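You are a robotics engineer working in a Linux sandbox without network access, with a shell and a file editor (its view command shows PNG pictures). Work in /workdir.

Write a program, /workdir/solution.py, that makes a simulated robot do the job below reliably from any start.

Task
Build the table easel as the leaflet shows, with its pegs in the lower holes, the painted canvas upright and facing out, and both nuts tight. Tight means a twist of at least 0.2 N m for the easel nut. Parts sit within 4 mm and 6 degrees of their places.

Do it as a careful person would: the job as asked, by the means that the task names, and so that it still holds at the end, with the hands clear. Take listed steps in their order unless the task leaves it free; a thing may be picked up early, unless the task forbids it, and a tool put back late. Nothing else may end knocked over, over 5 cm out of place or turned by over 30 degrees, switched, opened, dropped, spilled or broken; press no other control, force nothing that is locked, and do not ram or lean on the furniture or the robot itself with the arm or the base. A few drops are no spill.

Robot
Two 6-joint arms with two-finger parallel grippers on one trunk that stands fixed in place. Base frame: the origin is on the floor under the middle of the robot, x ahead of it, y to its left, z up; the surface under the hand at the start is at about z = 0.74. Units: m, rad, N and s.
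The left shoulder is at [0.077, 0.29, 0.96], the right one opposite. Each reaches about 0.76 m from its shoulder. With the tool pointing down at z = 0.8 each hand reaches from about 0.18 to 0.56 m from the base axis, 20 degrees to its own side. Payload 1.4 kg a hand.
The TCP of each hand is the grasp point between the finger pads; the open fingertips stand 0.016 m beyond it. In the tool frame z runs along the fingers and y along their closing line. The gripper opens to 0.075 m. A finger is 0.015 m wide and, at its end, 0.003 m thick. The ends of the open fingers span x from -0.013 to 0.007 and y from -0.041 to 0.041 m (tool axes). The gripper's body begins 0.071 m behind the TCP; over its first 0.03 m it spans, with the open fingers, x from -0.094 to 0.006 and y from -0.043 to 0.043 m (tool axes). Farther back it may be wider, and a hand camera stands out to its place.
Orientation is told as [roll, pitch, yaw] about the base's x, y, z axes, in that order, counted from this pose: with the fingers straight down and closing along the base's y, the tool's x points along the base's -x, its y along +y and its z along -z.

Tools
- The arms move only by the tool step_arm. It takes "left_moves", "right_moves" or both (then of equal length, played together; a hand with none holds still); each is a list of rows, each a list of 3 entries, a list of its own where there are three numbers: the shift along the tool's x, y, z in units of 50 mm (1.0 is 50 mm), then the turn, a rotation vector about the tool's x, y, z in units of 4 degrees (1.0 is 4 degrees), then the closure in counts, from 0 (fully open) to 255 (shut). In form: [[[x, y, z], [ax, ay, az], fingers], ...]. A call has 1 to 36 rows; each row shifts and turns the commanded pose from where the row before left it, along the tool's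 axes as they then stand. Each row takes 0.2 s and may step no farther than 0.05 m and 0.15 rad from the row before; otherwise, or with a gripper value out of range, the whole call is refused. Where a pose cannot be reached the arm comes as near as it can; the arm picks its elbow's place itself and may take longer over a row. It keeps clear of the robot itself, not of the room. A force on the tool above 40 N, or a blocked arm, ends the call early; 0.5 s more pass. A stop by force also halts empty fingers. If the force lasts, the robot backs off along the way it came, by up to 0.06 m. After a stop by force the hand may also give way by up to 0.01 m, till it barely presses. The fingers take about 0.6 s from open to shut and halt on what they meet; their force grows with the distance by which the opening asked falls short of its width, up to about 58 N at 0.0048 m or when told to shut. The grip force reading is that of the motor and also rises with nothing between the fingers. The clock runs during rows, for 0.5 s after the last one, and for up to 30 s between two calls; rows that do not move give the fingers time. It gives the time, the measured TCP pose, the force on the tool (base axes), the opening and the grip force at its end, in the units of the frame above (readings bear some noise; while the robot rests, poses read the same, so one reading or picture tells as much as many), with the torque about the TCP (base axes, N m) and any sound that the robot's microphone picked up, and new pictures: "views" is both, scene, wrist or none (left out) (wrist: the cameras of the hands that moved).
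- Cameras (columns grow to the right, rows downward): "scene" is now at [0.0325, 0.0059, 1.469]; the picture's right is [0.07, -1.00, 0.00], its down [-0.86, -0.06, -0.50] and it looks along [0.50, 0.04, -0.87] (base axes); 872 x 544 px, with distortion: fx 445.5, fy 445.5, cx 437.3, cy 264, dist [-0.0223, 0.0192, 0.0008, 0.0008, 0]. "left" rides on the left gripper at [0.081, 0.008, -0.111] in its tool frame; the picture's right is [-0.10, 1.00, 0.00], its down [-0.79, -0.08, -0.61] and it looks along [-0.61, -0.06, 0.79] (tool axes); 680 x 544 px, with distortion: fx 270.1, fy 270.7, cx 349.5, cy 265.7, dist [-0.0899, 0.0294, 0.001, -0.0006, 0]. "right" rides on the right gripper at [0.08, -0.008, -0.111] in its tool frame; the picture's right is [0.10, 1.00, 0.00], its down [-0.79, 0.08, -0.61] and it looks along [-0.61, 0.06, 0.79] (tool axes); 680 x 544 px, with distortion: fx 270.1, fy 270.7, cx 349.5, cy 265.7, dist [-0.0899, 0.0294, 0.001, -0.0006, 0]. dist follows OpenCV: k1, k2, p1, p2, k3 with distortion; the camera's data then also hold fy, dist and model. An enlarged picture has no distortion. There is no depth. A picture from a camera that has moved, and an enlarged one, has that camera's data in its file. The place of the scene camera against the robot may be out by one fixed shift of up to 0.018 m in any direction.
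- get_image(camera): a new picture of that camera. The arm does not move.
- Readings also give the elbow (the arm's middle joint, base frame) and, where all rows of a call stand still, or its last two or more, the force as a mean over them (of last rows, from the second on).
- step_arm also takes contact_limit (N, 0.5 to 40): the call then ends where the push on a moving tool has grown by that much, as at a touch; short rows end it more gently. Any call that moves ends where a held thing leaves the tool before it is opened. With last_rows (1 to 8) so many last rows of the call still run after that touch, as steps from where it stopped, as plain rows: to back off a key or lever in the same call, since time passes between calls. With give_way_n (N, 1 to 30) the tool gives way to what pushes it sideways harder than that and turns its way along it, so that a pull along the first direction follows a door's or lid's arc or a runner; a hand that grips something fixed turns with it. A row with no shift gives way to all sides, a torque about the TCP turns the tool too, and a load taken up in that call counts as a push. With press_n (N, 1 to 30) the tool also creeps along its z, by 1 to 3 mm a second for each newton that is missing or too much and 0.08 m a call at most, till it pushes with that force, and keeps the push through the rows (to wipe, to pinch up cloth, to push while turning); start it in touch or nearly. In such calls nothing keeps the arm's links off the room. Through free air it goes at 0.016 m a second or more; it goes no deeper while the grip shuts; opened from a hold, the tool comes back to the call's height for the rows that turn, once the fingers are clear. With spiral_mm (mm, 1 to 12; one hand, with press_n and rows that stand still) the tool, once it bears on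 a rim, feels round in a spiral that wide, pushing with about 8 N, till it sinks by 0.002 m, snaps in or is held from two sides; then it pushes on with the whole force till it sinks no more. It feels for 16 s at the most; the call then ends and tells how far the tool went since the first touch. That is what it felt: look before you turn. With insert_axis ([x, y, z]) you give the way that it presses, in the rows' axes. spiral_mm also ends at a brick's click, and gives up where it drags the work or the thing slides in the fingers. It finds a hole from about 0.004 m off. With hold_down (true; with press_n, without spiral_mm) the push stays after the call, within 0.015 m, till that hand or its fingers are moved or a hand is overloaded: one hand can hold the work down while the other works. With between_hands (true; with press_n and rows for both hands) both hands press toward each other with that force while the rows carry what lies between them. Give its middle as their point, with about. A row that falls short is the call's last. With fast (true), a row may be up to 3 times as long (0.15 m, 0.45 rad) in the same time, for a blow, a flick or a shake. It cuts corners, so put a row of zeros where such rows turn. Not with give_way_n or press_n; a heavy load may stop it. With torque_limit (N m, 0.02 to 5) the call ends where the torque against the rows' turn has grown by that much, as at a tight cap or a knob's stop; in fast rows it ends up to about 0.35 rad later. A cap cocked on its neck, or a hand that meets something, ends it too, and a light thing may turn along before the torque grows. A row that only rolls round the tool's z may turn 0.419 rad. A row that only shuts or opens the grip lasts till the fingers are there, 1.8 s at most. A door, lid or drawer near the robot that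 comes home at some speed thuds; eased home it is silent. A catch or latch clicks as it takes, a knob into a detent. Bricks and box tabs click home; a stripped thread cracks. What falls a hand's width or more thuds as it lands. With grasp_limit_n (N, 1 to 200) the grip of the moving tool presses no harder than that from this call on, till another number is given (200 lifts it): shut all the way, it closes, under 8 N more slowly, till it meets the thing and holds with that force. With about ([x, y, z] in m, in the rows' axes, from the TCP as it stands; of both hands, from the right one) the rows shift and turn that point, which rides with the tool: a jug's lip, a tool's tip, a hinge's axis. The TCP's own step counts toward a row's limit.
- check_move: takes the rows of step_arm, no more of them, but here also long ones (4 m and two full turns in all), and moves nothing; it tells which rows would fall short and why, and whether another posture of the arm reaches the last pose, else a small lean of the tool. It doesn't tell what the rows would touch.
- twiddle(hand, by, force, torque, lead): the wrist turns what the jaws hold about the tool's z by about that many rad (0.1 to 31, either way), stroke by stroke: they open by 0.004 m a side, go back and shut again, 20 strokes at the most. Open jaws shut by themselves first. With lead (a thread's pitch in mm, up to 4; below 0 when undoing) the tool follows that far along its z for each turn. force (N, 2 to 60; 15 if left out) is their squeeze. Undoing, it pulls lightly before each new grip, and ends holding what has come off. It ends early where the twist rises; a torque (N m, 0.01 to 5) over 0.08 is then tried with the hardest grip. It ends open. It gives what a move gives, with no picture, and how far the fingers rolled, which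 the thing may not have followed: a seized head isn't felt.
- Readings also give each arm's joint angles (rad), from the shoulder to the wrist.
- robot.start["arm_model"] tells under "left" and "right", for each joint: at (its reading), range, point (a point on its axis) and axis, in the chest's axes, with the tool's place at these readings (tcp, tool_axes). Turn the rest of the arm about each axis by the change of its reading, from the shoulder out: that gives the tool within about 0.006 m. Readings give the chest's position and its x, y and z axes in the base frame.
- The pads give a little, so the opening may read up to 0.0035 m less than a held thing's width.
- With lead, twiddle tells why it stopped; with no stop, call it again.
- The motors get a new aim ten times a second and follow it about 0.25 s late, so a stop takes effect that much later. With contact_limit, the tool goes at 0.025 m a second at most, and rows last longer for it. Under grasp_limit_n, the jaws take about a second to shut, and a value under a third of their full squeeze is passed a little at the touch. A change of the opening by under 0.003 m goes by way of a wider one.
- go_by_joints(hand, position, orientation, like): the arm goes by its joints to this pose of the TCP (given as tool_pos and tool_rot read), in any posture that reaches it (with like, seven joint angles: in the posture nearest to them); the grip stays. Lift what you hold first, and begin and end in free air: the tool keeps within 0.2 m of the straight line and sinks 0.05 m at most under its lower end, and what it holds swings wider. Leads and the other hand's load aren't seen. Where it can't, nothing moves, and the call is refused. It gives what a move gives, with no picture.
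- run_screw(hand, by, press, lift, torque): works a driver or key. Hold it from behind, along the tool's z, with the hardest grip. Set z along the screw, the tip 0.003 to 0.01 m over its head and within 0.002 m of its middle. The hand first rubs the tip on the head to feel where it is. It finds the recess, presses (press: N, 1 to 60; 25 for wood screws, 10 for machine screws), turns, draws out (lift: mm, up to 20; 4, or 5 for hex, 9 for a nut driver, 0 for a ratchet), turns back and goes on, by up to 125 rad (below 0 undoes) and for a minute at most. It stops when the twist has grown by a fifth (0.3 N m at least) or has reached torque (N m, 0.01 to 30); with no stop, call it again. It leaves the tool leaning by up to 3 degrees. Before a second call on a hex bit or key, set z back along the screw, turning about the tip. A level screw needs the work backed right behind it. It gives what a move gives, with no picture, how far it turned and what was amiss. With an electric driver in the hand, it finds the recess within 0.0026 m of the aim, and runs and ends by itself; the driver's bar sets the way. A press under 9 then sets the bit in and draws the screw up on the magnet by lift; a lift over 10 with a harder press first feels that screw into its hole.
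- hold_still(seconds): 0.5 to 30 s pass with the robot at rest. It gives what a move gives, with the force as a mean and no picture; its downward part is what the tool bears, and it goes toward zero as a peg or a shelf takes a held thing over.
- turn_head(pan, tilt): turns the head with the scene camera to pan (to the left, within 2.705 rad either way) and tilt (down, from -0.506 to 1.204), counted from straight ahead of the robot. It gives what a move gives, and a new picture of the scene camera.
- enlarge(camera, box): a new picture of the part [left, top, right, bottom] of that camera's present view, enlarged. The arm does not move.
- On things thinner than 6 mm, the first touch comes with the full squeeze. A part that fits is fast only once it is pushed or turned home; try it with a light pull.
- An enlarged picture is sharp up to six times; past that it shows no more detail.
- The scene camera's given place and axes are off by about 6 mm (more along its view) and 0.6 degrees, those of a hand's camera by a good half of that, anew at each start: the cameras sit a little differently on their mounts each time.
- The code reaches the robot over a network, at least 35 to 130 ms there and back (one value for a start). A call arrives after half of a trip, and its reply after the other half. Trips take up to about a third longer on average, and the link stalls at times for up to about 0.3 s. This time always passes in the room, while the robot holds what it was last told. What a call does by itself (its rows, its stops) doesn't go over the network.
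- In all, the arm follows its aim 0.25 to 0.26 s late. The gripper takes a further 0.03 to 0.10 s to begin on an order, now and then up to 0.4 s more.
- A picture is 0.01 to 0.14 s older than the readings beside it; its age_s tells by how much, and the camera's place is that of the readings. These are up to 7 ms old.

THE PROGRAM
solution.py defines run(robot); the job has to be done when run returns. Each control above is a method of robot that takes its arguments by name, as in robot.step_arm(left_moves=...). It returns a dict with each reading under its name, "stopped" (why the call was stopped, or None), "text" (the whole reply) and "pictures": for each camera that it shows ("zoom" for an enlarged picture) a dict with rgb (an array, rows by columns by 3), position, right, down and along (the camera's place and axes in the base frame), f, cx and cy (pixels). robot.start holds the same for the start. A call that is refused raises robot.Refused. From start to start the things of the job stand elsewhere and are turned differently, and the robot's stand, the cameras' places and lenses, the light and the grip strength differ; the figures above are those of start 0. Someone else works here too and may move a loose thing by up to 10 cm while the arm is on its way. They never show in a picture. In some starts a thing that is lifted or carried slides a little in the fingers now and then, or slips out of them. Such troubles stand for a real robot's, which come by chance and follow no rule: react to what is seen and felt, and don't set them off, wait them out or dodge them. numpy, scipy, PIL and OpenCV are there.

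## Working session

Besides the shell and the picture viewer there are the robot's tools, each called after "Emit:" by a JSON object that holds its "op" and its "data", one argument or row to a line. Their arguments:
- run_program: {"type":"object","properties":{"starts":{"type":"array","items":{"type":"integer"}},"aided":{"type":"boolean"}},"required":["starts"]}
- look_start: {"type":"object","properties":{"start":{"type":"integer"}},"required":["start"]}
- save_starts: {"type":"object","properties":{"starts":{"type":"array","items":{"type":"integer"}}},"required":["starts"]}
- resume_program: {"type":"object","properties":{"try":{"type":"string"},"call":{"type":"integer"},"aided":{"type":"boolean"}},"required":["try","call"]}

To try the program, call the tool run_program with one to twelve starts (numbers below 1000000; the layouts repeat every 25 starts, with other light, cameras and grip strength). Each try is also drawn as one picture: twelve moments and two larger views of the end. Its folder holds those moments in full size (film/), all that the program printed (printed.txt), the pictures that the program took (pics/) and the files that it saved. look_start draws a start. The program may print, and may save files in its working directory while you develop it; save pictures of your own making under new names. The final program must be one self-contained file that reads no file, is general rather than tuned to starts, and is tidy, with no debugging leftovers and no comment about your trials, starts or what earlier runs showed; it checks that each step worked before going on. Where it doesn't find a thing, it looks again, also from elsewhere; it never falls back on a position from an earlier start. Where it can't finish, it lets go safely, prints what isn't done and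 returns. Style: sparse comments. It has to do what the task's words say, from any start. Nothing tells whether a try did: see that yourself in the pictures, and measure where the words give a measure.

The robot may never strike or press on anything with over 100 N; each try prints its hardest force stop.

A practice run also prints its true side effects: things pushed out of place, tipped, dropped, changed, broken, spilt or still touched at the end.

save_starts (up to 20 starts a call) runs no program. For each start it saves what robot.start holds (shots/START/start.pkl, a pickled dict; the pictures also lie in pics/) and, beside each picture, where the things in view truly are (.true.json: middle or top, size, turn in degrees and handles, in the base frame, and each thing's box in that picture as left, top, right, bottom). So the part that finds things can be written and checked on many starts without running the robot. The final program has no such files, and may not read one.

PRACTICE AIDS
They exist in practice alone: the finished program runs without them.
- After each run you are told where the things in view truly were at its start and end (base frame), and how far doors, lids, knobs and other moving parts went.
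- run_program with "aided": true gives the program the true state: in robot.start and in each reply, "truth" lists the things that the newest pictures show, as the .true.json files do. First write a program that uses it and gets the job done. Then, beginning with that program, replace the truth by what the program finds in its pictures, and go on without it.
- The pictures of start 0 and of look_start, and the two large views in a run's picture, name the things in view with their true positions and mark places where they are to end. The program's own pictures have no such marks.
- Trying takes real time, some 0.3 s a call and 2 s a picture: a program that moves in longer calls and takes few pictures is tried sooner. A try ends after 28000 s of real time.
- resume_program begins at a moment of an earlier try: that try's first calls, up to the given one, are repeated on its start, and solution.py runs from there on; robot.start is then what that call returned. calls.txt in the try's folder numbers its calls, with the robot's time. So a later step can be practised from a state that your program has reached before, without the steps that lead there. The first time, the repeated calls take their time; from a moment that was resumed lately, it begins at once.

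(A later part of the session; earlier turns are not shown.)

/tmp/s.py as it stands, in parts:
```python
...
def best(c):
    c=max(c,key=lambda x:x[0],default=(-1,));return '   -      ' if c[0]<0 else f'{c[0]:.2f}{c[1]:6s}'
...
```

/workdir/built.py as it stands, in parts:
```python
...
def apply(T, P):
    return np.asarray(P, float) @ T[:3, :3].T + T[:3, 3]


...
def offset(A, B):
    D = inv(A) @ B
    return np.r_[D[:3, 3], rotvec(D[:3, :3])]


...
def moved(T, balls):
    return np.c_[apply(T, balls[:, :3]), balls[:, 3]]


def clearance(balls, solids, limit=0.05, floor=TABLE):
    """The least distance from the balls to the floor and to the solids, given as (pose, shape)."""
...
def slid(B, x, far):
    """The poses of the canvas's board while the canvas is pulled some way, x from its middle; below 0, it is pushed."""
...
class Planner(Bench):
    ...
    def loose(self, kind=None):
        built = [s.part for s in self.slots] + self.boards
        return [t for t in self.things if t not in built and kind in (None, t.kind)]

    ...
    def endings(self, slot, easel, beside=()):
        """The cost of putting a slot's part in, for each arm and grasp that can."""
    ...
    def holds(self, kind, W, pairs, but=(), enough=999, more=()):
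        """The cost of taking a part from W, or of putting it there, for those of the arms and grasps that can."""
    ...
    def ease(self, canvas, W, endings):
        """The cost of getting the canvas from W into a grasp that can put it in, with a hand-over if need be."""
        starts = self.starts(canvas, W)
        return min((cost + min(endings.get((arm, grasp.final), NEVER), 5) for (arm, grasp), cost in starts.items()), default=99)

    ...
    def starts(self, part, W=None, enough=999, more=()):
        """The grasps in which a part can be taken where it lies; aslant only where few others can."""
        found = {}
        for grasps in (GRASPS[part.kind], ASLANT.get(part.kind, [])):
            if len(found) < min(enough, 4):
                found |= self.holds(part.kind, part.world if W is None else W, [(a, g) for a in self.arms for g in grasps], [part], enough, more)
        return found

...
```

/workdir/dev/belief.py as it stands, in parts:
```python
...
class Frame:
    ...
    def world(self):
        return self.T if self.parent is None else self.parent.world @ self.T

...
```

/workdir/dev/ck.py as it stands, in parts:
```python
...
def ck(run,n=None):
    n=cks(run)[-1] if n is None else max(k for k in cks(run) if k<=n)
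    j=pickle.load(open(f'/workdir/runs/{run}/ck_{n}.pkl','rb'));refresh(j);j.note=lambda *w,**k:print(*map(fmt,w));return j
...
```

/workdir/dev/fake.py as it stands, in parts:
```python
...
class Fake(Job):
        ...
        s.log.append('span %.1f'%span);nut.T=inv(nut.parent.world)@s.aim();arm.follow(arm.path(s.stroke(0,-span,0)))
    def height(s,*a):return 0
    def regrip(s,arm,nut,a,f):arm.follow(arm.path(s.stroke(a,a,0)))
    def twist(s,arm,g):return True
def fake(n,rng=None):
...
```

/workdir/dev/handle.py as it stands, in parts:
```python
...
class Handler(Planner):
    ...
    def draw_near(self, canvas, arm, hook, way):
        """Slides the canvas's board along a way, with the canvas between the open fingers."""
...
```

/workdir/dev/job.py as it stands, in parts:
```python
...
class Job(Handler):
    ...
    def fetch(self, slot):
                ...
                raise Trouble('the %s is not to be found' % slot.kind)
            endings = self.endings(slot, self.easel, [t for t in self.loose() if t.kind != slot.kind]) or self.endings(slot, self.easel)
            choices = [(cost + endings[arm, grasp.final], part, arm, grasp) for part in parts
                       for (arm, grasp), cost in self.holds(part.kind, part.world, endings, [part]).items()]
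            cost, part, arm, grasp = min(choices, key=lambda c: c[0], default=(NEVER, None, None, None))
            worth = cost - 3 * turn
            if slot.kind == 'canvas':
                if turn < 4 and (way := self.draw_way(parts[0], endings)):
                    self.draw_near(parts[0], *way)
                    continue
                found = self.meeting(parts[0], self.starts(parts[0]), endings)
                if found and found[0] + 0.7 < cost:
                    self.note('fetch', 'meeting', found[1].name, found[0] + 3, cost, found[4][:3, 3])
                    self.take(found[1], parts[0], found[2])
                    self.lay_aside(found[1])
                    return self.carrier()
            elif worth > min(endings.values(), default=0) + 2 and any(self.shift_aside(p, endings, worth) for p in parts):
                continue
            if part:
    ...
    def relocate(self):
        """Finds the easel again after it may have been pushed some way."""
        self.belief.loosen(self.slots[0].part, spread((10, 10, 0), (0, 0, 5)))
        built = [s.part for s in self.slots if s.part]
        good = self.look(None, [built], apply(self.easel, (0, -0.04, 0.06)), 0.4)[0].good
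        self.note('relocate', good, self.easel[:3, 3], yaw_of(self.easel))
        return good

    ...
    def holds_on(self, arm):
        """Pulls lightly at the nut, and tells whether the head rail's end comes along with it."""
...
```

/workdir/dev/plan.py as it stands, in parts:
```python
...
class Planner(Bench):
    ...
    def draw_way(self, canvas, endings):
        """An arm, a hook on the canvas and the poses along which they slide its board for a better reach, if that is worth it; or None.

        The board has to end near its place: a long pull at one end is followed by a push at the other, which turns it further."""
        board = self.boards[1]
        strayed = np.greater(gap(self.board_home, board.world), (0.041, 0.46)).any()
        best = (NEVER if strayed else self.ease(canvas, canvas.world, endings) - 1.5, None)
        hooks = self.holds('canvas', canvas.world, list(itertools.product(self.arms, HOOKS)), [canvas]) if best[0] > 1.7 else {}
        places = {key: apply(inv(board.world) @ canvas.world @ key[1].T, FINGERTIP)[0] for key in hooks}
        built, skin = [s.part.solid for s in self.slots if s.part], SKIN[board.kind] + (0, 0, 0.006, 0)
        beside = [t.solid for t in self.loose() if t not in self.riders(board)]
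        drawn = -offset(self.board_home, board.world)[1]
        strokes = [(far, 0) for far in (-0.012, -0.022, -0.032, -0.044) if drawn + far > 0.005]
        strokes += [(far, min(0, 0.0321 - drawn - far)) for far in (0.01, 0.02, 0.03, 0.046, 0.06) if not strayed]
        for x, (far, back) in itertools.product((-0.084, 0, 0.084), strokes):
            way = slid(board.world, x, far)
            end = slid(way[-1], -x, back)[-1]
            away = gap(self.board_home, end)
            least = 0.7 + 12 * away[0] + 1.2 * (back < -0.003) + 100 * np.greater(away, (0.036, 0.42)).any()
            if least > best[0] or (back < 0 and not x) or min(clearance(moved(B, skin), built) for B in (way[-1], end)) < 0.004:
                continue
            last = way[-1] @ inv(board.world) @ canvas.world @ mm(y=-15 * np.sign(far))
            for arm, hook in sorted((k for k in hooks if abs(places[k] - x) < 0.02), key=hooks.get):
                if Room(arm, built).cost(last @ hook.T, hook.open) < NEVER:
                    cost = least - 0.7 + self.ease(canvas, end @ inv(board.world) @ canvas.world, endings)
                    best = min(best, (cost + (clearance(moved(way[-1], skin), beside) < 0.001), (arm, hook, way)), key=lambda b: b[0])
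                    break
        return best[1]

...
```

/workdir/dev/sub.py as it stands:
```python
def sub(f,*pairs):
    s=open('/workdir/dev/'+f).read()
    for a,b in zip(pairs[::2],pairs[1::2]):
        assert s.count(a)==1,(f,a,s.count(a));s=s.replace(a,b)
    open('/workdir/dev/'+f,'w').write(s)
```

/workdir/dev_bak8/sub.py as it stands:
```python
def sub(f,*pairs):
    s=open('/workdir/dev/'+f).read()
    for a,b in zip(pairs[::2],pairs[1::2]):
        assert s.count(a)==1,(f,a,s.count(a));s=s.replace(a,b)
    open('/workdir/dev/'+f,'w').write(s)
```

```bash
cd /workdir/dev; cat handle.py
```

```text
from plan import *


# How deep (mm) the canvas is in its stand, and how far (degrees) it leans: half as far as would jam it.
LEANS = np.array([(deep, 0) for deep in range(28, 17, -2)] + [(min(17, 56 / a - a / 15), a) for a in np.arange(0.7, 11, 0.7)])


class Handler(Planner):
    """Looks at parts, takes them and puts them down."""

    unsure, tried = False, None

    def load(self, arm):
        return moved(arm.held.T, SKIN[arm.held.kind]) if arm.held else None

    def go(self, arm, q, opening=None):
        """Takes an arm to joint angles, clear of everything."""
        route = self.room(arm).route(arm.q, q, arm.opening if opening is None else max(opening, arm.opening), self.load(arm))
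        if route is None:
            raise Trouble('there is no way for the %s arm' % arm.name)
        arm.travel(route, None if opening is None else closure(opening))

    def parking(self, arm):
        return pose(rz(1.2 * arm.side) @ DOWN, (0.13, 0.56 * arm.side, 0.98))

    def park(self, arm):
        if gap(arm.T, self.parking(arm))[0] > 0.05:
            self.go(arm, arm.solve(self.parking(arm), -1))

    def glance(self, arm, first=None):
        """Looks through a hand's camera at all that it shows, and gives the fits."""
        view, undo = self.shoot(arm), self.belief.snapshot()
        shown = sorted(self.showing(view, self.things), key=lambda t: (t is first, -t.shape.radius))
        fits = self.sights(view, shown)
        resting = [t for t in shown if t.parent is None and t is not self.slots[0].part and fits[t].count > 25]
        if len(resting) > 2 and sum(fits[t].good for t in resting) < len(resting) / 2:
            for lead in [resting] + [[t] for t in resting[:5]] + [None]:
                undo()
                arm.refresh()
                if lead:
                    arm.distrust(0.3)
                    again = self.sights(view, [t for t in shown if [t] != lead]) if self.sight(view, lead, 0.5, True).good else {}
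                    if sum(again[t].good for t in resting if t in again) >= max(2, 0.6 * len(resting)):
                        fits |= again
                        break
            self.note('lost', arm.name, lead and len(lead))
        if any(fit.count > 40 and fit.quality < 0.4 and thing in self.loose() for thing, fit in fits.items()):
            self.unsure = True
        return fits

    def sights(self, view, things):
        return {t: self.sight(view, [t], 0.6 if t in self.boards else 0.72, t in self.boards) for t in things}

    def lens(self, arm):
        return self.lenses[arm.name if arm else 'scene']

    def zoom(self, arm, T, at, span):
        return float(np.clip(self.lens(arm)['size'][1] * apply(inv(T), at)[2] / self.lens(arm)['f'] / span, 1.05, 6))

    def look(self, arm, groups, at, span):
        """An enlarged look at a point, span wide, through a hand's camera or the head's."""
        view = self.shoot(arm, at, self.zoom(arm, (arm.camera if arm else self.head).world, at, span))
        return [self.sight(view, group) for group in groups]

    def prospect(self, arm, parts, K, span, q=None):
        """The doubt that a look would leave about each part, in the axes of the pose K; with q, from those joint angles."""
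        T = self.head.world if arm is None else arm.camera.world if q is None else arm.pose(q) @ arm.camera.T
        view = Outlook(self.lens(arm), Frame(T), K[:3, 3], self.zoom(arm, T, K[:3, 3], span))
        bodies = [(SAME, Balls(a.balls(q if a is arm else None))) for a in self.arms]
        doubts = []
        for part in parts:
            t = Trace(view, K, [part.solid], [o.solid for o in self.things if o is not part] + bodies, 14.)
            if len(t) < 10:
                doubts.append(spread(50, 1.5))
                continue
            J = t.rates(t.n)
            doubts.append(np.linalg.inv(J.T @ J / max(1., len(t) / 30.) ** 0.5 + np.linalg.inv(spread(50, 1.5))) + self.blur(view, K, t.P))
        return doubts

    def vantage(self, arm, parts, K, span, weights, room):
        """Joint angles from which a hand's camera best shows how the parts lie to each other, beside the other cameras."""
        known = sum(np.linalg.inv(sum(self.prospect(eye, parts, K, span))) for eye in (self.other(arm), None))
        rng, best = self.chance, (math.sqrt(weights @ np.diag(np.linalg.inv(known))), None)
        before, count = best[0], 0
        heading = math.atan2(K[1, 3] - 0.3 * arm.side, K[0, 3] - 0.06)
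        for _ in range(1800):
            yaw, pitch, swing, roll = rng.uniform((-0.5, -1.4, -1.2, -1.9), (0.5, 0, 1.2, 1.9))
            R = rz(heading + yaw) @ ry(pitch) @ rx(swing) @ rz(roll) @ DOWN
            subject = apply(arm.camera.T, unit(rng.uniform((-0.8, -0.75, 1), (0.8, 0.1, 1))) * rng.uniform(0.12, 0.26))
            q = arm.solve(pose(R, K[:3, 3] - R @ subject), 0.1)
            if q is None or room.gap(q, WIDEST) < 0.025:
                continue
            doubt = np.linalg.inv(known + np.linalg.inv(sum(self.prospect(arm, parts, K, span, q))))
            best = min(best, (math.sqrt(weights @ np.diag(doubt)) + 1e-4 * np.abs(q - arm.q) @ LEVER, q), key=lambda b: b[0])
            count += 1
            if count == 45:
                break
        self.note('vantage', before * 1000, best[0] * 1000, count)
        return best[1] if before > 0.0004 and best[0] < 0.8 * before else None

    def watch(self, eyes, parts, K, span):
        """Looks at parts around the pose K through the cameras that show them; gives those seen, and those missed."""
        seen, missed = set(), set()
        for eye in eyes:
            shown = [p for p, d in zip(parts, self.prospect(eye, parts, K, span)) if d[0, 0] < 0.04 ** 2]
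            if len(shown) > 1 or (shown and eye and eye.held):
                for part, fit in zip(shown, self.look(eye, [[p] for p in shown], K[:3, 3], span)):
                    (seen if fit.good else missed if fit.count > 20 else set()).add(part)
        return seen, missed - seen

    def review(self):
        """Looks over the whole table and finds the parts that have moved."""
        for arm in self.arms:
            self.park(arm)
        view = self.survey_view()
        if self.slots[0].part and not self.slots[1].part and not self.sight(view, [self.slots[0].part]).good:
            self.slots[0].part = None
        for board in self.boards:
            self.belief.loosen(board, spread((5, 5, 0), (0, 0, 2)))
            self.sight(view, [board], 0.55, True)
        for thing in self.loose():
            if thing.parent is None:
                self.belief.loosen(thing, spread(1.5, 1), thing.world @ shift(*thing.shape.centre))
                fit = self.sight(view, [thing])
                if not fit.good and fit.count > 25:
                    self.forget(thing)
                    if thing in self.things:
                        self.sight(view, [thing])
        if self.missing():
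            self.discover(view, self.on_table)
        self.unsure = False

    def in_sight(self, view, points, bodies):
        u, z = view.project(points)
        seen = view.inside(u, 20) & (z > 0.02)
        for T, shape in self.solids(self.boards) + [(SAME, Balls(balls)) for balls in bodies]:
            seen[seen] = ~shape.hides(apply(inv(T), points[seen]), apply(inv(T), view.eye), 0.006)
        return seen

    def lookout(self, arm, grid, worth):
        """Seeks the joint angles from which a hand's camera sees most of what is worth seeing: its worth, the arm, they and the points."""
        room, best = Room(arm, self.solids()), (0, arm, arm.q, worth < 0)
        for k in range(420):
            q = self.chance.uniform((-0.9, 0, -1.2, -1.1, -0.8, -1.9), (0.9, 1, 0.2, 0.1, 0.8, 1.9))
            q[3] -= q[1] + q[2]
            q = q if k < 220 else best[2] + self.chance.normal(0, 0.13, 6)
            if arm.solve(arm.pose(q), 0.08) is not None and q[2] > -1.3:
                view = Outlook(self.lens(arm), Frame(arm.pose(q) @ arm.camera.T), grid[0], 1)
                ray = view.eye - grid
                seen = self.in_sight(view, grid, [arm.balls(q, WIDEST)]) & (ray[:, 2] > 1.6 * (ray * ray).sum(1))
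                if worth @ seen > best[0] and room.gap(q, WIDEST) > 0.03:
                    best = worth @ seen, arm, q, seen
        return best

    def hunt(self, kinds, spare=0):
        """Looks for missing parts through the hands' cameras, first where the head cannot see; spare looks go to any kind."""
        grid = np.stack(np.meshgrid(np.arange(self.edge, 0.81, 0.025), np.arange(-0.64, 0.62, 0.025), [TABLE + 0.01]), -1).reshape(-1, 3)
        apart = np.min([b.shape.distance(apply(inv(b.world), grid)) for b in self.boards], 0)
        likely = self.on_table[self.table.cells(grid)] * ramp(apart, 0.24, 0.06)
        grid, likely = grid[likely > 0], likely[likely > 0]
        overview = Outlook(self.lens(None), self.head, grid[0], 1)
        worth = likely * np.where(self.in_sight(overview, grid, [a.balls() for a in self.arms]), 0.015, 1.)
        for look in range(12):
            if not [kind for kind in self.missing() if kind in kinds or look < spare]:
                break
            _, arm, q, seen = max((self.lookout(arm, grid, worth) for arm in self.arms), key=lambda o: o[0])
            self.park(self.other(arm))
            self.go(arm, q, WIDEST)
            self.glance(arm)
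            self.discover(self.shoot(arm), self.on_table)
            worth[seen] *= 0.15

    def calibrate(self, arm):
        """Learns an arm's errors from looks at the things on its side."""
        board = self.boards[arm.side < 0].world[:3, 3]
        for x, y, z, yaw, pitch, roll in ((-0.06, 0, 0.93, 0, 15, 0), (-0.08, -0.07, 0.88, -65, 10, 15), (-0.09, -0.14, 0.9, 20, 30, -20)):
            R = ry(-math.radians(pitch)) @ rx(math.radians(roll) * arm.side) @ rz(math.radians(yaw) * arm.side) @ DOWN
            for up in (0, 0.03, 0.06):
                q = arm.solve(pose(R, (min(board[0], 0.48) + x, board[1] + y * arm.side, z + up)))
                if q is not None and self.room(arm).gap(q, WIDEST) > 0.03:
                    self.go(arm, q)
                    self.glance(arm)
                    break

    def close_look(self, arm, part, at):
        """Makes sure of a part from just above it."""
        self.belief.loosen(part, spread(1, 0.7), part.world @ shift(*part.shape.centre))
        fit = self.glance(arm, part).get(part)
        closer = self.look(arm, [[part]], at, min(0.16, 4 * part.shape.radius))[0]
        if not (fit and fit.good) and not (closer.good and closer.quality > 0.85):
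            self.forget(part)
            self.unsure = True
        if self.unsure:
            raise Trouble('a part is not where it was')

    def surround(self, arm, part, grasp, goal, above):
        near = blend(goal, above, 0.45)
        arm.follow(arm.steps(near), True, closure(grasp.open))
        arm.settle(near, (2, 1.5, 2), 1.2, 3)
        arm.line(goal, 0.04)
        miss = arm.settle(goal, (1.2, 1.5, 1.2), 1.2, 3)
        self.note('take', part.kind, miss)
        if np.abs(miss[:3]).max() > 0.004:
            arm.line(above)
            raise Trouble('the fingers did not get around the %s' % part.kind)

    def approach(self, arm, part, grasp):
        """Goes near a part for a close look; gives the tool pose for the grasp, and the one to come from."""
        self.tried = arm, grasp.final
        above = self.room(arm).way_out(part.world @ grasp.T, grasp.open)
        if above is None:
            raise Trouble('the %s is not to be reached' % part.kind)
        self.go(arm, arm.solve(above), grasp.open + 0.008)
        self.close_look(arm, part, (part.world @ grasp.T)[:3, 3])
        room, goal = self.room(arm), part.world @ grasp.T
        rise = next((z for z in np.arange(0, 0.004, 0.0005) if room.cost(shift(z=z) @ goal, grasp.open) < NEVER), None)
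        above = None if rise is None else room.way_out(shift(z=rise) @ goal, grasp.open)
        if above is None:
            raise Trouble('the %s lies otherwise than it seemed' % part.kind)
        return shift(z=rise) @ goal, above

    def seize(self, arm, part, grasp):
        goal, above = self.approach(arm, part, grasp)
        self.surround(arm, part, grasp, goal, above)
        arm.grip(0, 8 if grasp.skew else 200 if part.kind == 'canvas' else 45)
        for _ in range(3):
            # Wider than a peg: the fingertips have the chocks beside it.
            if part.kind == 'peg' and arm.opening > 0.0127:
                self.note('chocks', arm.opening)
                higher = shift(z=0.0012) @ arm.T
                arm.grip(grasp.open)
                arm.settle(higher, 0.5, 1.2, 3)
                arm.grip(0, 45)
        self.note('width', arm.opening, grasp.width)
        if not -0.005 < arm.opening - grasp.width < 0.003 + 0.025 * grasp.skew + 0.012 * grasp.slant:
            arm.grip(grasp.open)
            arm.line(above)
            self.unsure = True
            raise Trouble('the fingers missed the %s' % part.kind)
        arm.held, arm.width = part, grasp.width - 0.001
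        self.belief.attach(part, arm.tool)

    def take(self, arm, part, grasp):
        self.park(self.other(arm))
        self.seize(arm, part, grasp)
        if grasp.skew:
            self.tilt_out(arm, part, grasp)
        else:
            up = self.lift(self.room(arm), part.kind, part.world, grasp)
            arm.line(shift(z=0.03) @ arm.T if up is None else up @ inv(part.world @ grasp.T) @ arm.T, 0.04)
        self.held_flat(arm, grasp)
        self.feel(arm)

    def tilt_out(self, arm, canvas, grasp):
        """Leans the pinched canvas forward in its stand till it lies flat between the pads, and draws it out in a firm grip."""
        stand, hold, skew, poses = pose(rz(yaw_of(canvas.world)), canvas.world[:3, 3]), inv(canvas.T), grasp.skew, []
        for deep, lean in zip(LEANS[:, 0] / 1000, np.radians(LEANS[:, 1])):
            W = stand @ shift(0, 0.0075, 0.03 - deep) @ pose(rx(lean)) @ mm(y=-7)
            for skew in np.maximum(skew - np.radians([1.5, 1, 0.5, 0]), 0):
                inside, outside = (W @ shift(z=z) @ PIVOT @ pose(rx(skew - grasp.skew)) @ inv(PIVOT) @ hold for z in (0, deep + 0.006))
                if all(arm.solve(T, 0.035) is not None for T in (inside, outside)):
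                    break
            poses.append(inside)
            if skew < 0.01 and deep < 0.016:
                break
        arm.push(poses + poses[-1:] * 2, 3 * grasp.skew * stand[:3, 1] + 0.5 * EZ, apply(inv(arm.T), stand[:3, 3]))
        self.note('leant', math.degrees(grasp.skew), math.degrees(lean), math.degrees(skew), arm.opening, offset(poses[-1], arm.T))
        arm.follow(arm.path(poses[-1:]) + arm.steps(outside, 0.04) + arm.steps(shift(z=0.008) @ outside, 0.04, outside), False, grasp_limit_n=200)
        arm.grip(0)
        self.note('width', arm.opening, grasp.width)
        canvas.T = inv(grasp.final.T) @ grasp.T @ canvas.T

    def held_flat(self, arm, grasp):
        """Takes in that the pads have drawn the part in between them."""
        M, loose = adjoint(grasp.final.T), 1 + 8 * grasp.skew + 30 * grasp.slant
        self.belief.loosen(arm.held, spread((0.7 * loose, 3, 0.7 * loose), (4, 1.5 * loose, 4)), arm.T)
        self.belief.insist(arm.held, arm.tool, inv(grasp.final.T), M @ spread((300, 0.4 * loose, 300), (0.8 * loose, 300, 0.8 * loose)) @ M.T)

    def feel(self, arm):
        """Finds how the held part lies in the fingers now."""
        part = arm.held
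        before = part.T  #dev
        for size in (0.5, 3, 7):
            self.belief.loosen(part, spread((size, 0.05 * size, size), (0.2 * size, 2 * size, 0.2 * size)), arm.T)
            if self.look(arm, [[part]], arm.T[:3, 3], min(0.2, 4 * part.shape.radius) * (1 + size / 8))[0].good:
                self.note('feel', size, offset(SAME, part.T @ inv(before)))
                return
        raise Trouble('the %s is not to be seen in the hand' % part.kind)

    def let_go(self, arm, spare=0.012):
        part = arm.held
        self.belief.attach(part, None)
        self.belief.loosen(part, spread(1, 1), arm.T)
        arm.held, opening = None, arm.width + 0.002 + spare
        arm.grip(opening)
        self.back_off(arm, opening)

    def back_off(self, arm, opening):
        room = self.room(arm)
        away = room.way_out(arm.T, opening)
        if away is None:
            away = room.way_out(arm.T, opening, far=0.03)
        arm.line(arm.T @ shift(z=-0.03) if away is None else away)

    @staticmethod
    def present_grasp(arm):
        grasp = Grasp((0, 0, 0), EY, -EZ, 0, arm.width * 1000)
        grasp.T = inv(arm.held.T)
        return grasp

    def put_down(self, arm, W):
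        """Lays the held part at W, where it rests on the table or a board."""
        part = arm.held
        above = self.lift(self.room(arm), part.kind, W, self.present_grasp(arm))
        if above is None:
            raise Trouble('the %s cannot be put there' % part.kind)
        self.go(arm, arm.solve(above))
        self.feel(arm)
        self.glance(arm, part)
        near = shift(z=0.008) @ W @ inv(part.T)
        arm.line(near)
        arm.settle(near, 2, 0.8, 3, part.T)
        arm.line(shift(z=-0.0015) @ W @ inv(part.T), 0.03, False)
        self.note('down', offset(W, part.world))
        self.let_go(arm)
        self.glance(arm, part)
        self.ground(part)

    def hand_over(self, giver, grasp, W):
        """Holds a part out at W for the other hand to take."""
        part, taker = giver.held, self.other(giver)
        self.park(taker)
        self.go(giver, giver.path([W @ inv(part.T)])[0])
        self.feel(giver)
        self.seize(taker, part, grasp)
        giver.held = None
        giver.grip(0.03)
        self.back_off(giver, 0.03)
        self.held_flat(taker, grasp)
        self.feel(taker)
        self.park(giver)

    def draw_near(self, canvas, arm, hook, way):
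        """Slides the canvas's board along a way, with the canvas between the open fingers."""
        board, before, sense = self.boards[1], self.boards[1].world, np.sign(offset(way[0], way[-1])[1])
        self.park(self.other(arm))
        self.surround(arm, canvas, hook, *self.approach(arm, canvas, hook))
        poses = [board.world @ inv(before) @ B @ inv(board.world) @ canvas.world @ mm(y=13 * sense) @ hook.T for B in way]
        pull = 2 * sense * board.world[:3, 1]
        arm.push([blend(arm.T, poses[0], t) for t in (0.3, 0.6)] + poses + poses[-1:] * 2, pull, FINGERTIP)
        self.note('drawn', arm.name, math.degrees(hook.skew), offset(way[0], way[-1]), offset(poses[-1], arm.T))
        riders, short = self.riders(board), (arm.T - poses[-1])[:3, 3] * (1, 1, 0)
        for rider in riders:
            self.belief.attach(rider, board)
        board.T = shift(*short) @ board.world @ inv(before) @ way[-1]
        self.belief.loosen(board, spread((6, 4, 0), (0, 0, 3)), canvas.world)
        self.belief.loosen(canvas, spread((5, 1, 0), (1, 0, 0.5)))
        try:
            arm.line(shift(*-0.005 * pull) @ arm.T, free=False)
            self.back_off(arm, hook.open)
            self.glance(arm, canvas)
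        finally:
            for rider in riders:
                self.belief.attach(rider, None)
        self.note('board', offset(self.board_home, board.world))
        self.review()

    def drag(self, part, found):
        """Draws a part that cannot be gripped where it lies to a better place, under a fingertip."""
        arm, poses, way = found
        self.tried = arm, part
        self.note('drag', part.kind, arm.name, len(poses), poses[0][:3, 2], poses[0][:3, 3], poses[-1][:3, 3])
        self.park(self.other(arm))
        self.go(arm, arm.solve(Room(arm, self.solids()).way_out(shift(z=0.006) @ poses[0], 0)), 0.03)
        self.close_look(arm, part, poses[0][:3, 3])
        change = shift(*(part.world @ inv(way[0]) @ poses[0] - poses[0])[:3, 3])
        poses = [change @ blend(A, B, t) for A, B in zip(poses, poses[1:]) for t in (0, 1 / 3, 2 / 3)] + [change @ poses[-1]] * 3
        arm.follow(arm.steps(shift(z=0.006) @ poses[0]), True, closure(0))
        arm.settle(shift(z=0.004) @ poses[0], 1.5, 1.5, 2)
        arm.push(poses[:1] * 2, -2 * EZ, FINGERTIP)
        arm.push(poses[:1] * 2, -4.5 * EZ, FINGERTIP)
        lead = np.zeros(3)
        for k in [*range(0, len(poses) - 3, 6), len(poses) - 2, len(poses) - 2]:
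            arm.push(poses[k:k + 7], -4.5 * EZ + lead, FINGERTIP)
            lead = np.clip(lead + 110 * (poses[k:k + 7][-1] - arm.T)[:3, 3] * (1, 1, 0), -3, 3)
        self.note('dragged', (arm.T - poses[-1])[:3, 3] * 1000, arm.force)
        at = shift(*arm.T[:3, 3])
        self.belief.put(part, None, shift(*(arm.T - poses[-1])[:3, 3] * (1, 1, 0)) @ change @ way[-1], spread(1, 3))
        self.belief.loosen(part, spread((6, 6, 2), (1, 1, 10)), at)
        arm.push([arm.T] * 2, 0 * EZ, FINGERTIP)
        arm.line(shift(z=0.007) @ arm.T, free=False)
        self.back_off(arm, 0)
        arm.grip(0.05)
        fit = self.glance(arm, part).get(part)
        if fit and fit.good:
            self.note('lies', offset(change @ way[-1], part.world))
            self.ground(part)
        else:
            self.forget(part)
        self.review()
```

```bash
cd /workdir/dev; export OMP_NUM_THREADS=1 OPENBLAS_NUM_THREADS=1; cat ck.py; python - <<'E'
from sub import sub
sub('fake.py',"    def height(s,*a):return 0\n","    def height(s,*a):return 0\n    def holds_on(s,arm):super().holds_on(arm);return True\n")
E
(timeout 200 python fake.py "[1]" > /tmp/f1.txt 2>&1 &); tail -25 ../runs/042_start117/log.txt | cut -c1-200; ls ../runs/042_start117/*.pkl
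cat > t117.py <<'E'
from ck import *
import glob
n=max(int(f.split('ck_')[1][:-4]) for f in glob.glob('/workdir/runs/042_start117/ck_*.pkl'))
j=ck('042_start117',n);c=j.loose('canvas')[0];slot=j.slots[8]
E=j.endings(slot,j.easel);print(len(E),len(j.starts(c)),j.ease(c,c.world,E))
b=j.boards[1];print(offset(j.board_home,b.world))
hooks=j.holds('canvas',c.world,list(itertools.product(j.arms,HOOKS)),[c]);print(len(hooks),sorted({(k[0].name,round(apply(inv(b.world)@c.world@k[1].T,FINGERTIP)[0],2)) for k in hooks}))
built,skin=[s.part.solid for s in j.slots if s.part],SKIN[b.kind]+(0,0,.006,0)
print('now',clearance(moved(b.world,skin),built))
for x in(-.084,0,.084):
  for far in(.01,.02,.03,.046,.06):
    way=slid(b.world,x,far);end=slid(way[-1],-x,min(0,.0321-far))[-1]
    print(x,far,'%.4f %.4f'%tuple(clearance(moved(B,skin),built) for B in(way[-1],end)),np.round(gap(j.board_home,end),3),j.ease(c,end@inv(b.world)@c.world,E))
E
timeout 100 python t117.py; cat /tmp/f1.txt
```

```text
from mock import *
from harness import *
import glob,re
def cks(run):return sorted(int(re.findall(r'ck_(\d+)',f)[0]) for f in glob.glob(f'/workdir/runs/{run}/ck_*.pkl'))
def ck(run,n=None):
    n=cks(run)[-1] if n is None else max(k for k in cks(run) if k<=n)
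    j=pickle.load(open(f'/workdir/runs/{run}/ck_{n}.pkl','rb'));refresh(j);j.note=lambda *w,**k:print(*map(fmt,w));return j
def show(j,name,extra=()):
    im=draw(j,name,[(j.easel,SITE)]+list(extra))
    for a in j.arms:
        for b in a.balls()[::3]:
            cv2.circle(im,(int(679-(b[1]+.76)/.002-0.5+10),int(419-50-(b[0]-.12)/.002)),max(1,int(b[3]/.002)),(90,200,90),1)
    return im
533 800s relocate True [0.5111 0.1384 0.74  ] 0.5128
533 800s MARK recovered 11:14:28 cpu 79 rss 281
539 800s TROUBLE no grasp was found for the canvas
539 800s MARK trouble 11:14:38 cpu 81 rss 281
540 800s relocate True [0.511  0.1384 0.74  ] 0.5129
540 800s MARK recovered 11:14:41 cpu 81 rss 281
546 800s TROUBLE no grasp was found for the canvas
546 800s MARK trouble 11:14:51 cpu 83 rss 281
546 800s Traceback (most recent call last):
  File "/workdir/dev/harness.py", line 56, in start
    try:j.build();j.note('ASTRAY',j.astray())
        ~~~~~~~^^
  File "/workdir/dev/job.py", line 603, in build
    self.fill(slot)
    ~~~~~~~~~^^^^^^
  File "/workdir/dev/job.py", line 547, in fill
    self.turned(self.fetch(slot), slot)
                ~~~~~~~~~~^^^^^^
  File "/workdir/dev/job.py", line 112, in fetch
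    raise Trouble('no grasp was found for the %s' % slot.kind)
arm.Trouble: no grasp was found for the canvas

546 800s MARK failed 11:14:51 cpu 83 rss 281
547 800s relocate True [0.511  0.1384 0.74  ] 0.5128
547 800s GAVE UP
../runs/042_start117/ck_104.pkl
../runs/042_start117/ck_124.pkl
../runs/042_start117/ck_135.pkl
../runs/042_start117/ck_144.pkl
../runs/042_start117/ck_156.pkl
../runs/042_start117/ck_160.pkl
../runs/042_start117/ck_192.pkl
../runs/042_start117/ck_202.pkl
../runs/042_start117/ck_206.pkl
../runs/042_start117/ck_223.pkl
../runs/042_start117/ck_234.pkl
../runs/042_start117/ck_239.pkl
../runs/042_start117/ck_252.pkl
../runs/042_start117/ck_263.pkl
../runs/042_start117/ck_268.pkl
../runs/042_start117/ck_291.pkl
../runs/042_start117/ck_306.pkl
../runs/042_start117/ck_319.pkl
../runs/042_start117/ck_32.pkl
../runs/042_start117/ck_354.pkl
../runs/042_start117/ck_368.pkl
../runs/042_start117/ck_380.pkl
../runs/042_start117/ck_403.pkl
../runs/042_start117/ck_411.pkl
../runs/042_start117/ck_412.pkl
../runs/042_start117/ck_438.pkl
../runs/042_start117/ck_448.pkl
../runs/042_start117/ck_457.pkl
../runs/042_start117/ck_491.pkl
../runs/042_start117/ck_495.pkl
../runs/042_start117/ck_504.pkl
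../runs/042_start117/ck_505.pkl
../runs/042_start117/ck_511.pkl
../runs/042_start117/ck_512.pkl
../runs/042_start117/ck_518.pkl
../runs/042_start117/ck_519.pkl
../runs/042_start117/ck_525.pkl
../runs/042_start117/ck_526.pkl
../runs/042_start117/ck_532.pkl
../runs/042_start117/ck_533.pkl
../runs/042_start117/ck_539.pkl
../runs/042_start117/ck_540.pkl
../runs/042_start117/ck_546.pkl
../runs/042_start117/ck_61.pkl
../runs/042_start117/ck_66.pkl
../runs/042_start117/ck_9.pkl
22 0 99
[-0.001  -0.0006 -0.     -0.0001 -0.0001 -0.0045]
29 [('right', np.float64(-0.03)), ('right', np.float64(-0.02)), ('right', np.float64(0.0)), ('right', np.float64(0.01)), ('right', np.float64(0.02)), ('right', np.float64(0.03)), ('right', np.float64(0.08)), ('right', np.float64(0.09))]
now 0.0054679879200568715
-0.084 0.01 0.0055 0.0055 [0.011 0.035] 99
-0.084 0.02 0.0055 0.0055 [0.021 0.075] 99
-0.084 0.03 0.0055 0.0055 [0.031 0.115] 99
-0.084 0.046 0.0055 0.0055 [0.033 0.223] 99
-0.084 0.06 0.0055 0.0055 [0.034 0.323] 99
0 0.01 0.0055 0.0055 [0.011 0.004] 99
0 0.02 0.0055 0.0055 [0.021 0.004] 99
0 0.03 0.0055 0.0055 [0.031 0.004] 99
0 0.046 0.0055 0.0055 [0.033 0.004] 99
0 0.06 0.0055 0.0055 [0.033 0.004] 99
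0.084 0.01 0.0055 0.0055 [0.011 0.044] 99
0.084 0.02 0.0055 0.0055 [0.021 0.084] 99
0.084 0.03 0.0055 0.0055 [0.031 0.124] 99
0.084 0.046 0.0055 0.0025 [0.033 0.232] 99
0.084 0.06 0.0055 -0.0024 [0.034 0.332] 7.153583168133778
```

```bash
cd /workdir/dev; export OMP_NUM_THREADS=1 OPENBLAS_NUM_THREADS=1; python - <<'E'
from sub import sub
sub('plan.py',"""            if least > best[0] or (back < 0 and not x) or min(clearance(moved(B, skin), built) for B in (way[-1], end)) < 0.004:
                continue
""","""            room = min(clearance(moved(B, skin), built) for B in (way[-1], end))
            least += 6 * (room < 0.004)
            if least > best[0] or (back < 0 and not x) or room < -0.008:
                continue
""")
sub('job.py',"""                    self.draw_near(parts[0], *way)
""","""                    self.draw_near(parts[0], *way)
                    self.relocate()
""")
E
cat /tmp/f1.txt; grep -v "MARK\|relocate" ../runs/042_start100/log.txt | cut -c1-170 | awk '$2+0>380' | head -70
```

```text
1 OK 34s 0.43 0.08 20 as head R 3.532|as foot L 8.619 slant|as foot L 2.832|as peg R 2.06|fetch canvas R 2.819|leant 12 6.3 0.5|twirl L|span 2.5|twirl L|span 3.3
232 386s take foot [0.9 0.1 -0.8|0.1 0.1 -0.2]
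234 388s width 0.0315 0.032
236 390s feel 0.5 [1.1 -0.2 -0.6|-0.2 0.1 0.4]
239 397s feel 0.5 [0.2 -0.0 -0.3|0.3 -0.4 0.1]
240 397s vantage 0.9144 0.6946 9
248 410s seen [0.7 -0.1 12.2|-0.1 0.2 -0.4] 0
250 413s settle [0.2 -0.2 10.9|-0.0 -0.1 0.0]
251 414s peck [-1.1 -0.2 4.8|0.2 -0.3 -0.0]
252 416s shove 0 1 0 [-2.5 -1.0 -0.0|-0.1 0.2 -0.0] [-0.5 -0.8  0.3]
253 417s shove 0 0 0 [-1.1 -0.8 1.0|-0.1 0.1 -0.0] [-2.1 -0.6 -0.1]
257 420s placed [-0.7 -0.5 0.3|0.1 -0.1 -0.1]
257 420s fetch upright left 0.2403 14 [0.     0.0076 0.0946] [ 0.     -0.9397 -0.342 ]
267 445s take upright [-0.4 1.2 -0.8|-0.1 -0.1 0.0]
269 447s width 0.0171 0.018
271 448s feel 0.5 [0.0 0.1 0.2|-0.1 -0.9 0.2]
275 459s feel 0.5 [-0.3 0.0 0.5|0.2 0.6 0.1]
276 459s vantage 0.7526 0.6975 40
279 462s seen [-1.4 1.1 29.2|0.4 0.3 -0.0] 0
284 466s seen [0.1 -0.5 31.3|-0.0 -0.1 -0.0] 0
287 469s settle [0.1 -0.3 30.5|0.0 -0.1 -0.0]
288 470s peck [0.6 0.8 22.2|-0.0 -0.1 -0.0]
289 472s shove 0 1 0 [1.5 -0.8 -0.2|-0.1 -0.0 0.1] [-1.3  1.   1.6]
290 474s shove 0 0 0 [1.9 -0.8 -0.2|-0.2 -0.3 -0.1] [ 1.8  0.8 -1.3]
294 477s placed [0.3 -2.3 0.3|-1.6 -0.3 -0.8]
294 477s fetch upright left 0.4199 4 [0.     0.0076 0.0946] [ 0.     -0.9397 -0.342 ]
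301 493s take upright [-0.2 0.1 0.6|-0.0 -0.0 -0.2]
303 495s width 0.0173 0.018
305 497s feel 0.5 [0.5 0.0 0.2|-0.1 -0.5 0.2]
309 511s feel 0.5 [0.9 0.0 0.6|0.0 0.2 0.0]
310 511s vantage 0.7378 0.6689 45
313 514s seen [0.3 1.9 29.6|0.6 0.2 0.0] 0
318 517s seen [-2.2 0.5 28.3|0.3 0.3 -0.1] 0
322 520s seen [1.1 1.2 29.2|0.2 0.0 0.4] 0
325 522s seen [-0.1 -0.3 31.2|-0.1 -0.1 -0.1] 0
325 522s settle [-0.1 -0.3 31.2|-0.1 -0.1 -0.1]
326 523s peck [0.4 0.3 22.2|-0.0 0.1 0.0]
327 525s shove 0 1 0 [0.2 0.6 -0.2|0.0 -0.0 0.1] [-1.   1.8  2.1]
328 527s shove 0 0 0 [0.4 0.3 0.1|-0.1 -0.1 0.0] [ 0.   1.  -0.8]
333 531s placed [-0.3 -0.5 0.6|-1.9 0.1 -0.1]
333 531s fetch peg right 0.9669 6 [ 0.     -0.0259  0.0114] [ 0.      0.6691 -0.7431]
344 563s take peg [-0.6 0.3 -0.3|-0.0 -0.2 0.1]
346 565s width 0.0117 0.013
348 567s feel 0.5 [-0.9 0.1 -0.1|-0.0 -0.3 0.1]
352 578s feel 0.5 [-0.3 0.0 0.5|-0.0 0.0 -0.1]
353 578s steady left 0.6133 [-0.0067  0.0724  0.0321] [ 0.3536 -0.6124 -0.7071]
361 596s presses [-3.2 0.1 -2.2|-0.1 -0.2 0.2] [-0.6  1.8 10.7] 0.0045
363 597s seen [-0.3 0.2 16.1|0.3 -0.3 0.2] 0
363 597s settle [-0.3 0.2 16.1|0.3 -0.3 0.2]
364 599s peck [-0.1 -0.9 10.6|-0.0 -0.5 -0.2]
365 602s shove 7.5 2.5 0.7 [-2.3 -0.6 -0.3|0.8 1.0 -0.2] [-1.5 -1.7 -1.2]
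366 602s seen [-0.3 -0.3 -1.5|0.7 0.7 -1.3] 0
367 604s shove -1 0.5 0 [0.9 -0.8 -2.6|0.6 0.0 -0.2] [ 2.6  1.  -0.3]
368 604s seen [-0.1 0.0 -6.2|0.4 2.7 0.6] 0
369 606s shove 0 0 0 [-0.5 -0.1 -2.1|0.3 0.8 0.2] [-0.3  2.4 -0.7]
373 609s placed [0.0 -1.2 -1.8|-0.1 -0.6 -0.5]
376 613s fetch peg right 0.8136 7 [ 0.     -0.0229  0.0114] [ 0.      0.6691 -0.7431]
389 642s take peg [0.9 -0.5 -0.4|0.2 0.1 -0.0]
391 645s chocks 0.0157
399 653s chocks 0.0158
406 660s width 0.0117 0.013
408 662s feel 0.5 [-1.1 0.0 0.2|-0.0 -0.3 0.0]
411 670s feel 0.5 [-0.3 -0.0 0.5|0.0 -0.1 -0.0]
412 670s steady left 0.6158 [0.0067 0.0724 0.0321] [-0.3536 -0.6124 -0.7071]
420 687s presses [-2.1 -0.1 -2.1|-0.0 0.0 0.1] [-2.4  1.8 13.2] 0.0045
423 689s seen [-1.1 0.1 15.5|-0.1 0.1 -0.1] 0
427 691s seen [-0.1 0.5 15.5|-0.2 0.2 0.2] 0
429 694s settle [0.1 0.4 16.4|0.0 -0.1 -0.0]
430 696s peck [0.5 -0.4 10.9|-0.2 -0.5 -0.2]
431 699s shove 7.5 2.5 0.7 [-1.2 0.1 1.5|0.7 0.8 0.1] [-0.6  0.3 -0.7]
432 699s seen [-0.7 0.3 0.8|0.7 2.7 -1.1] 0
```

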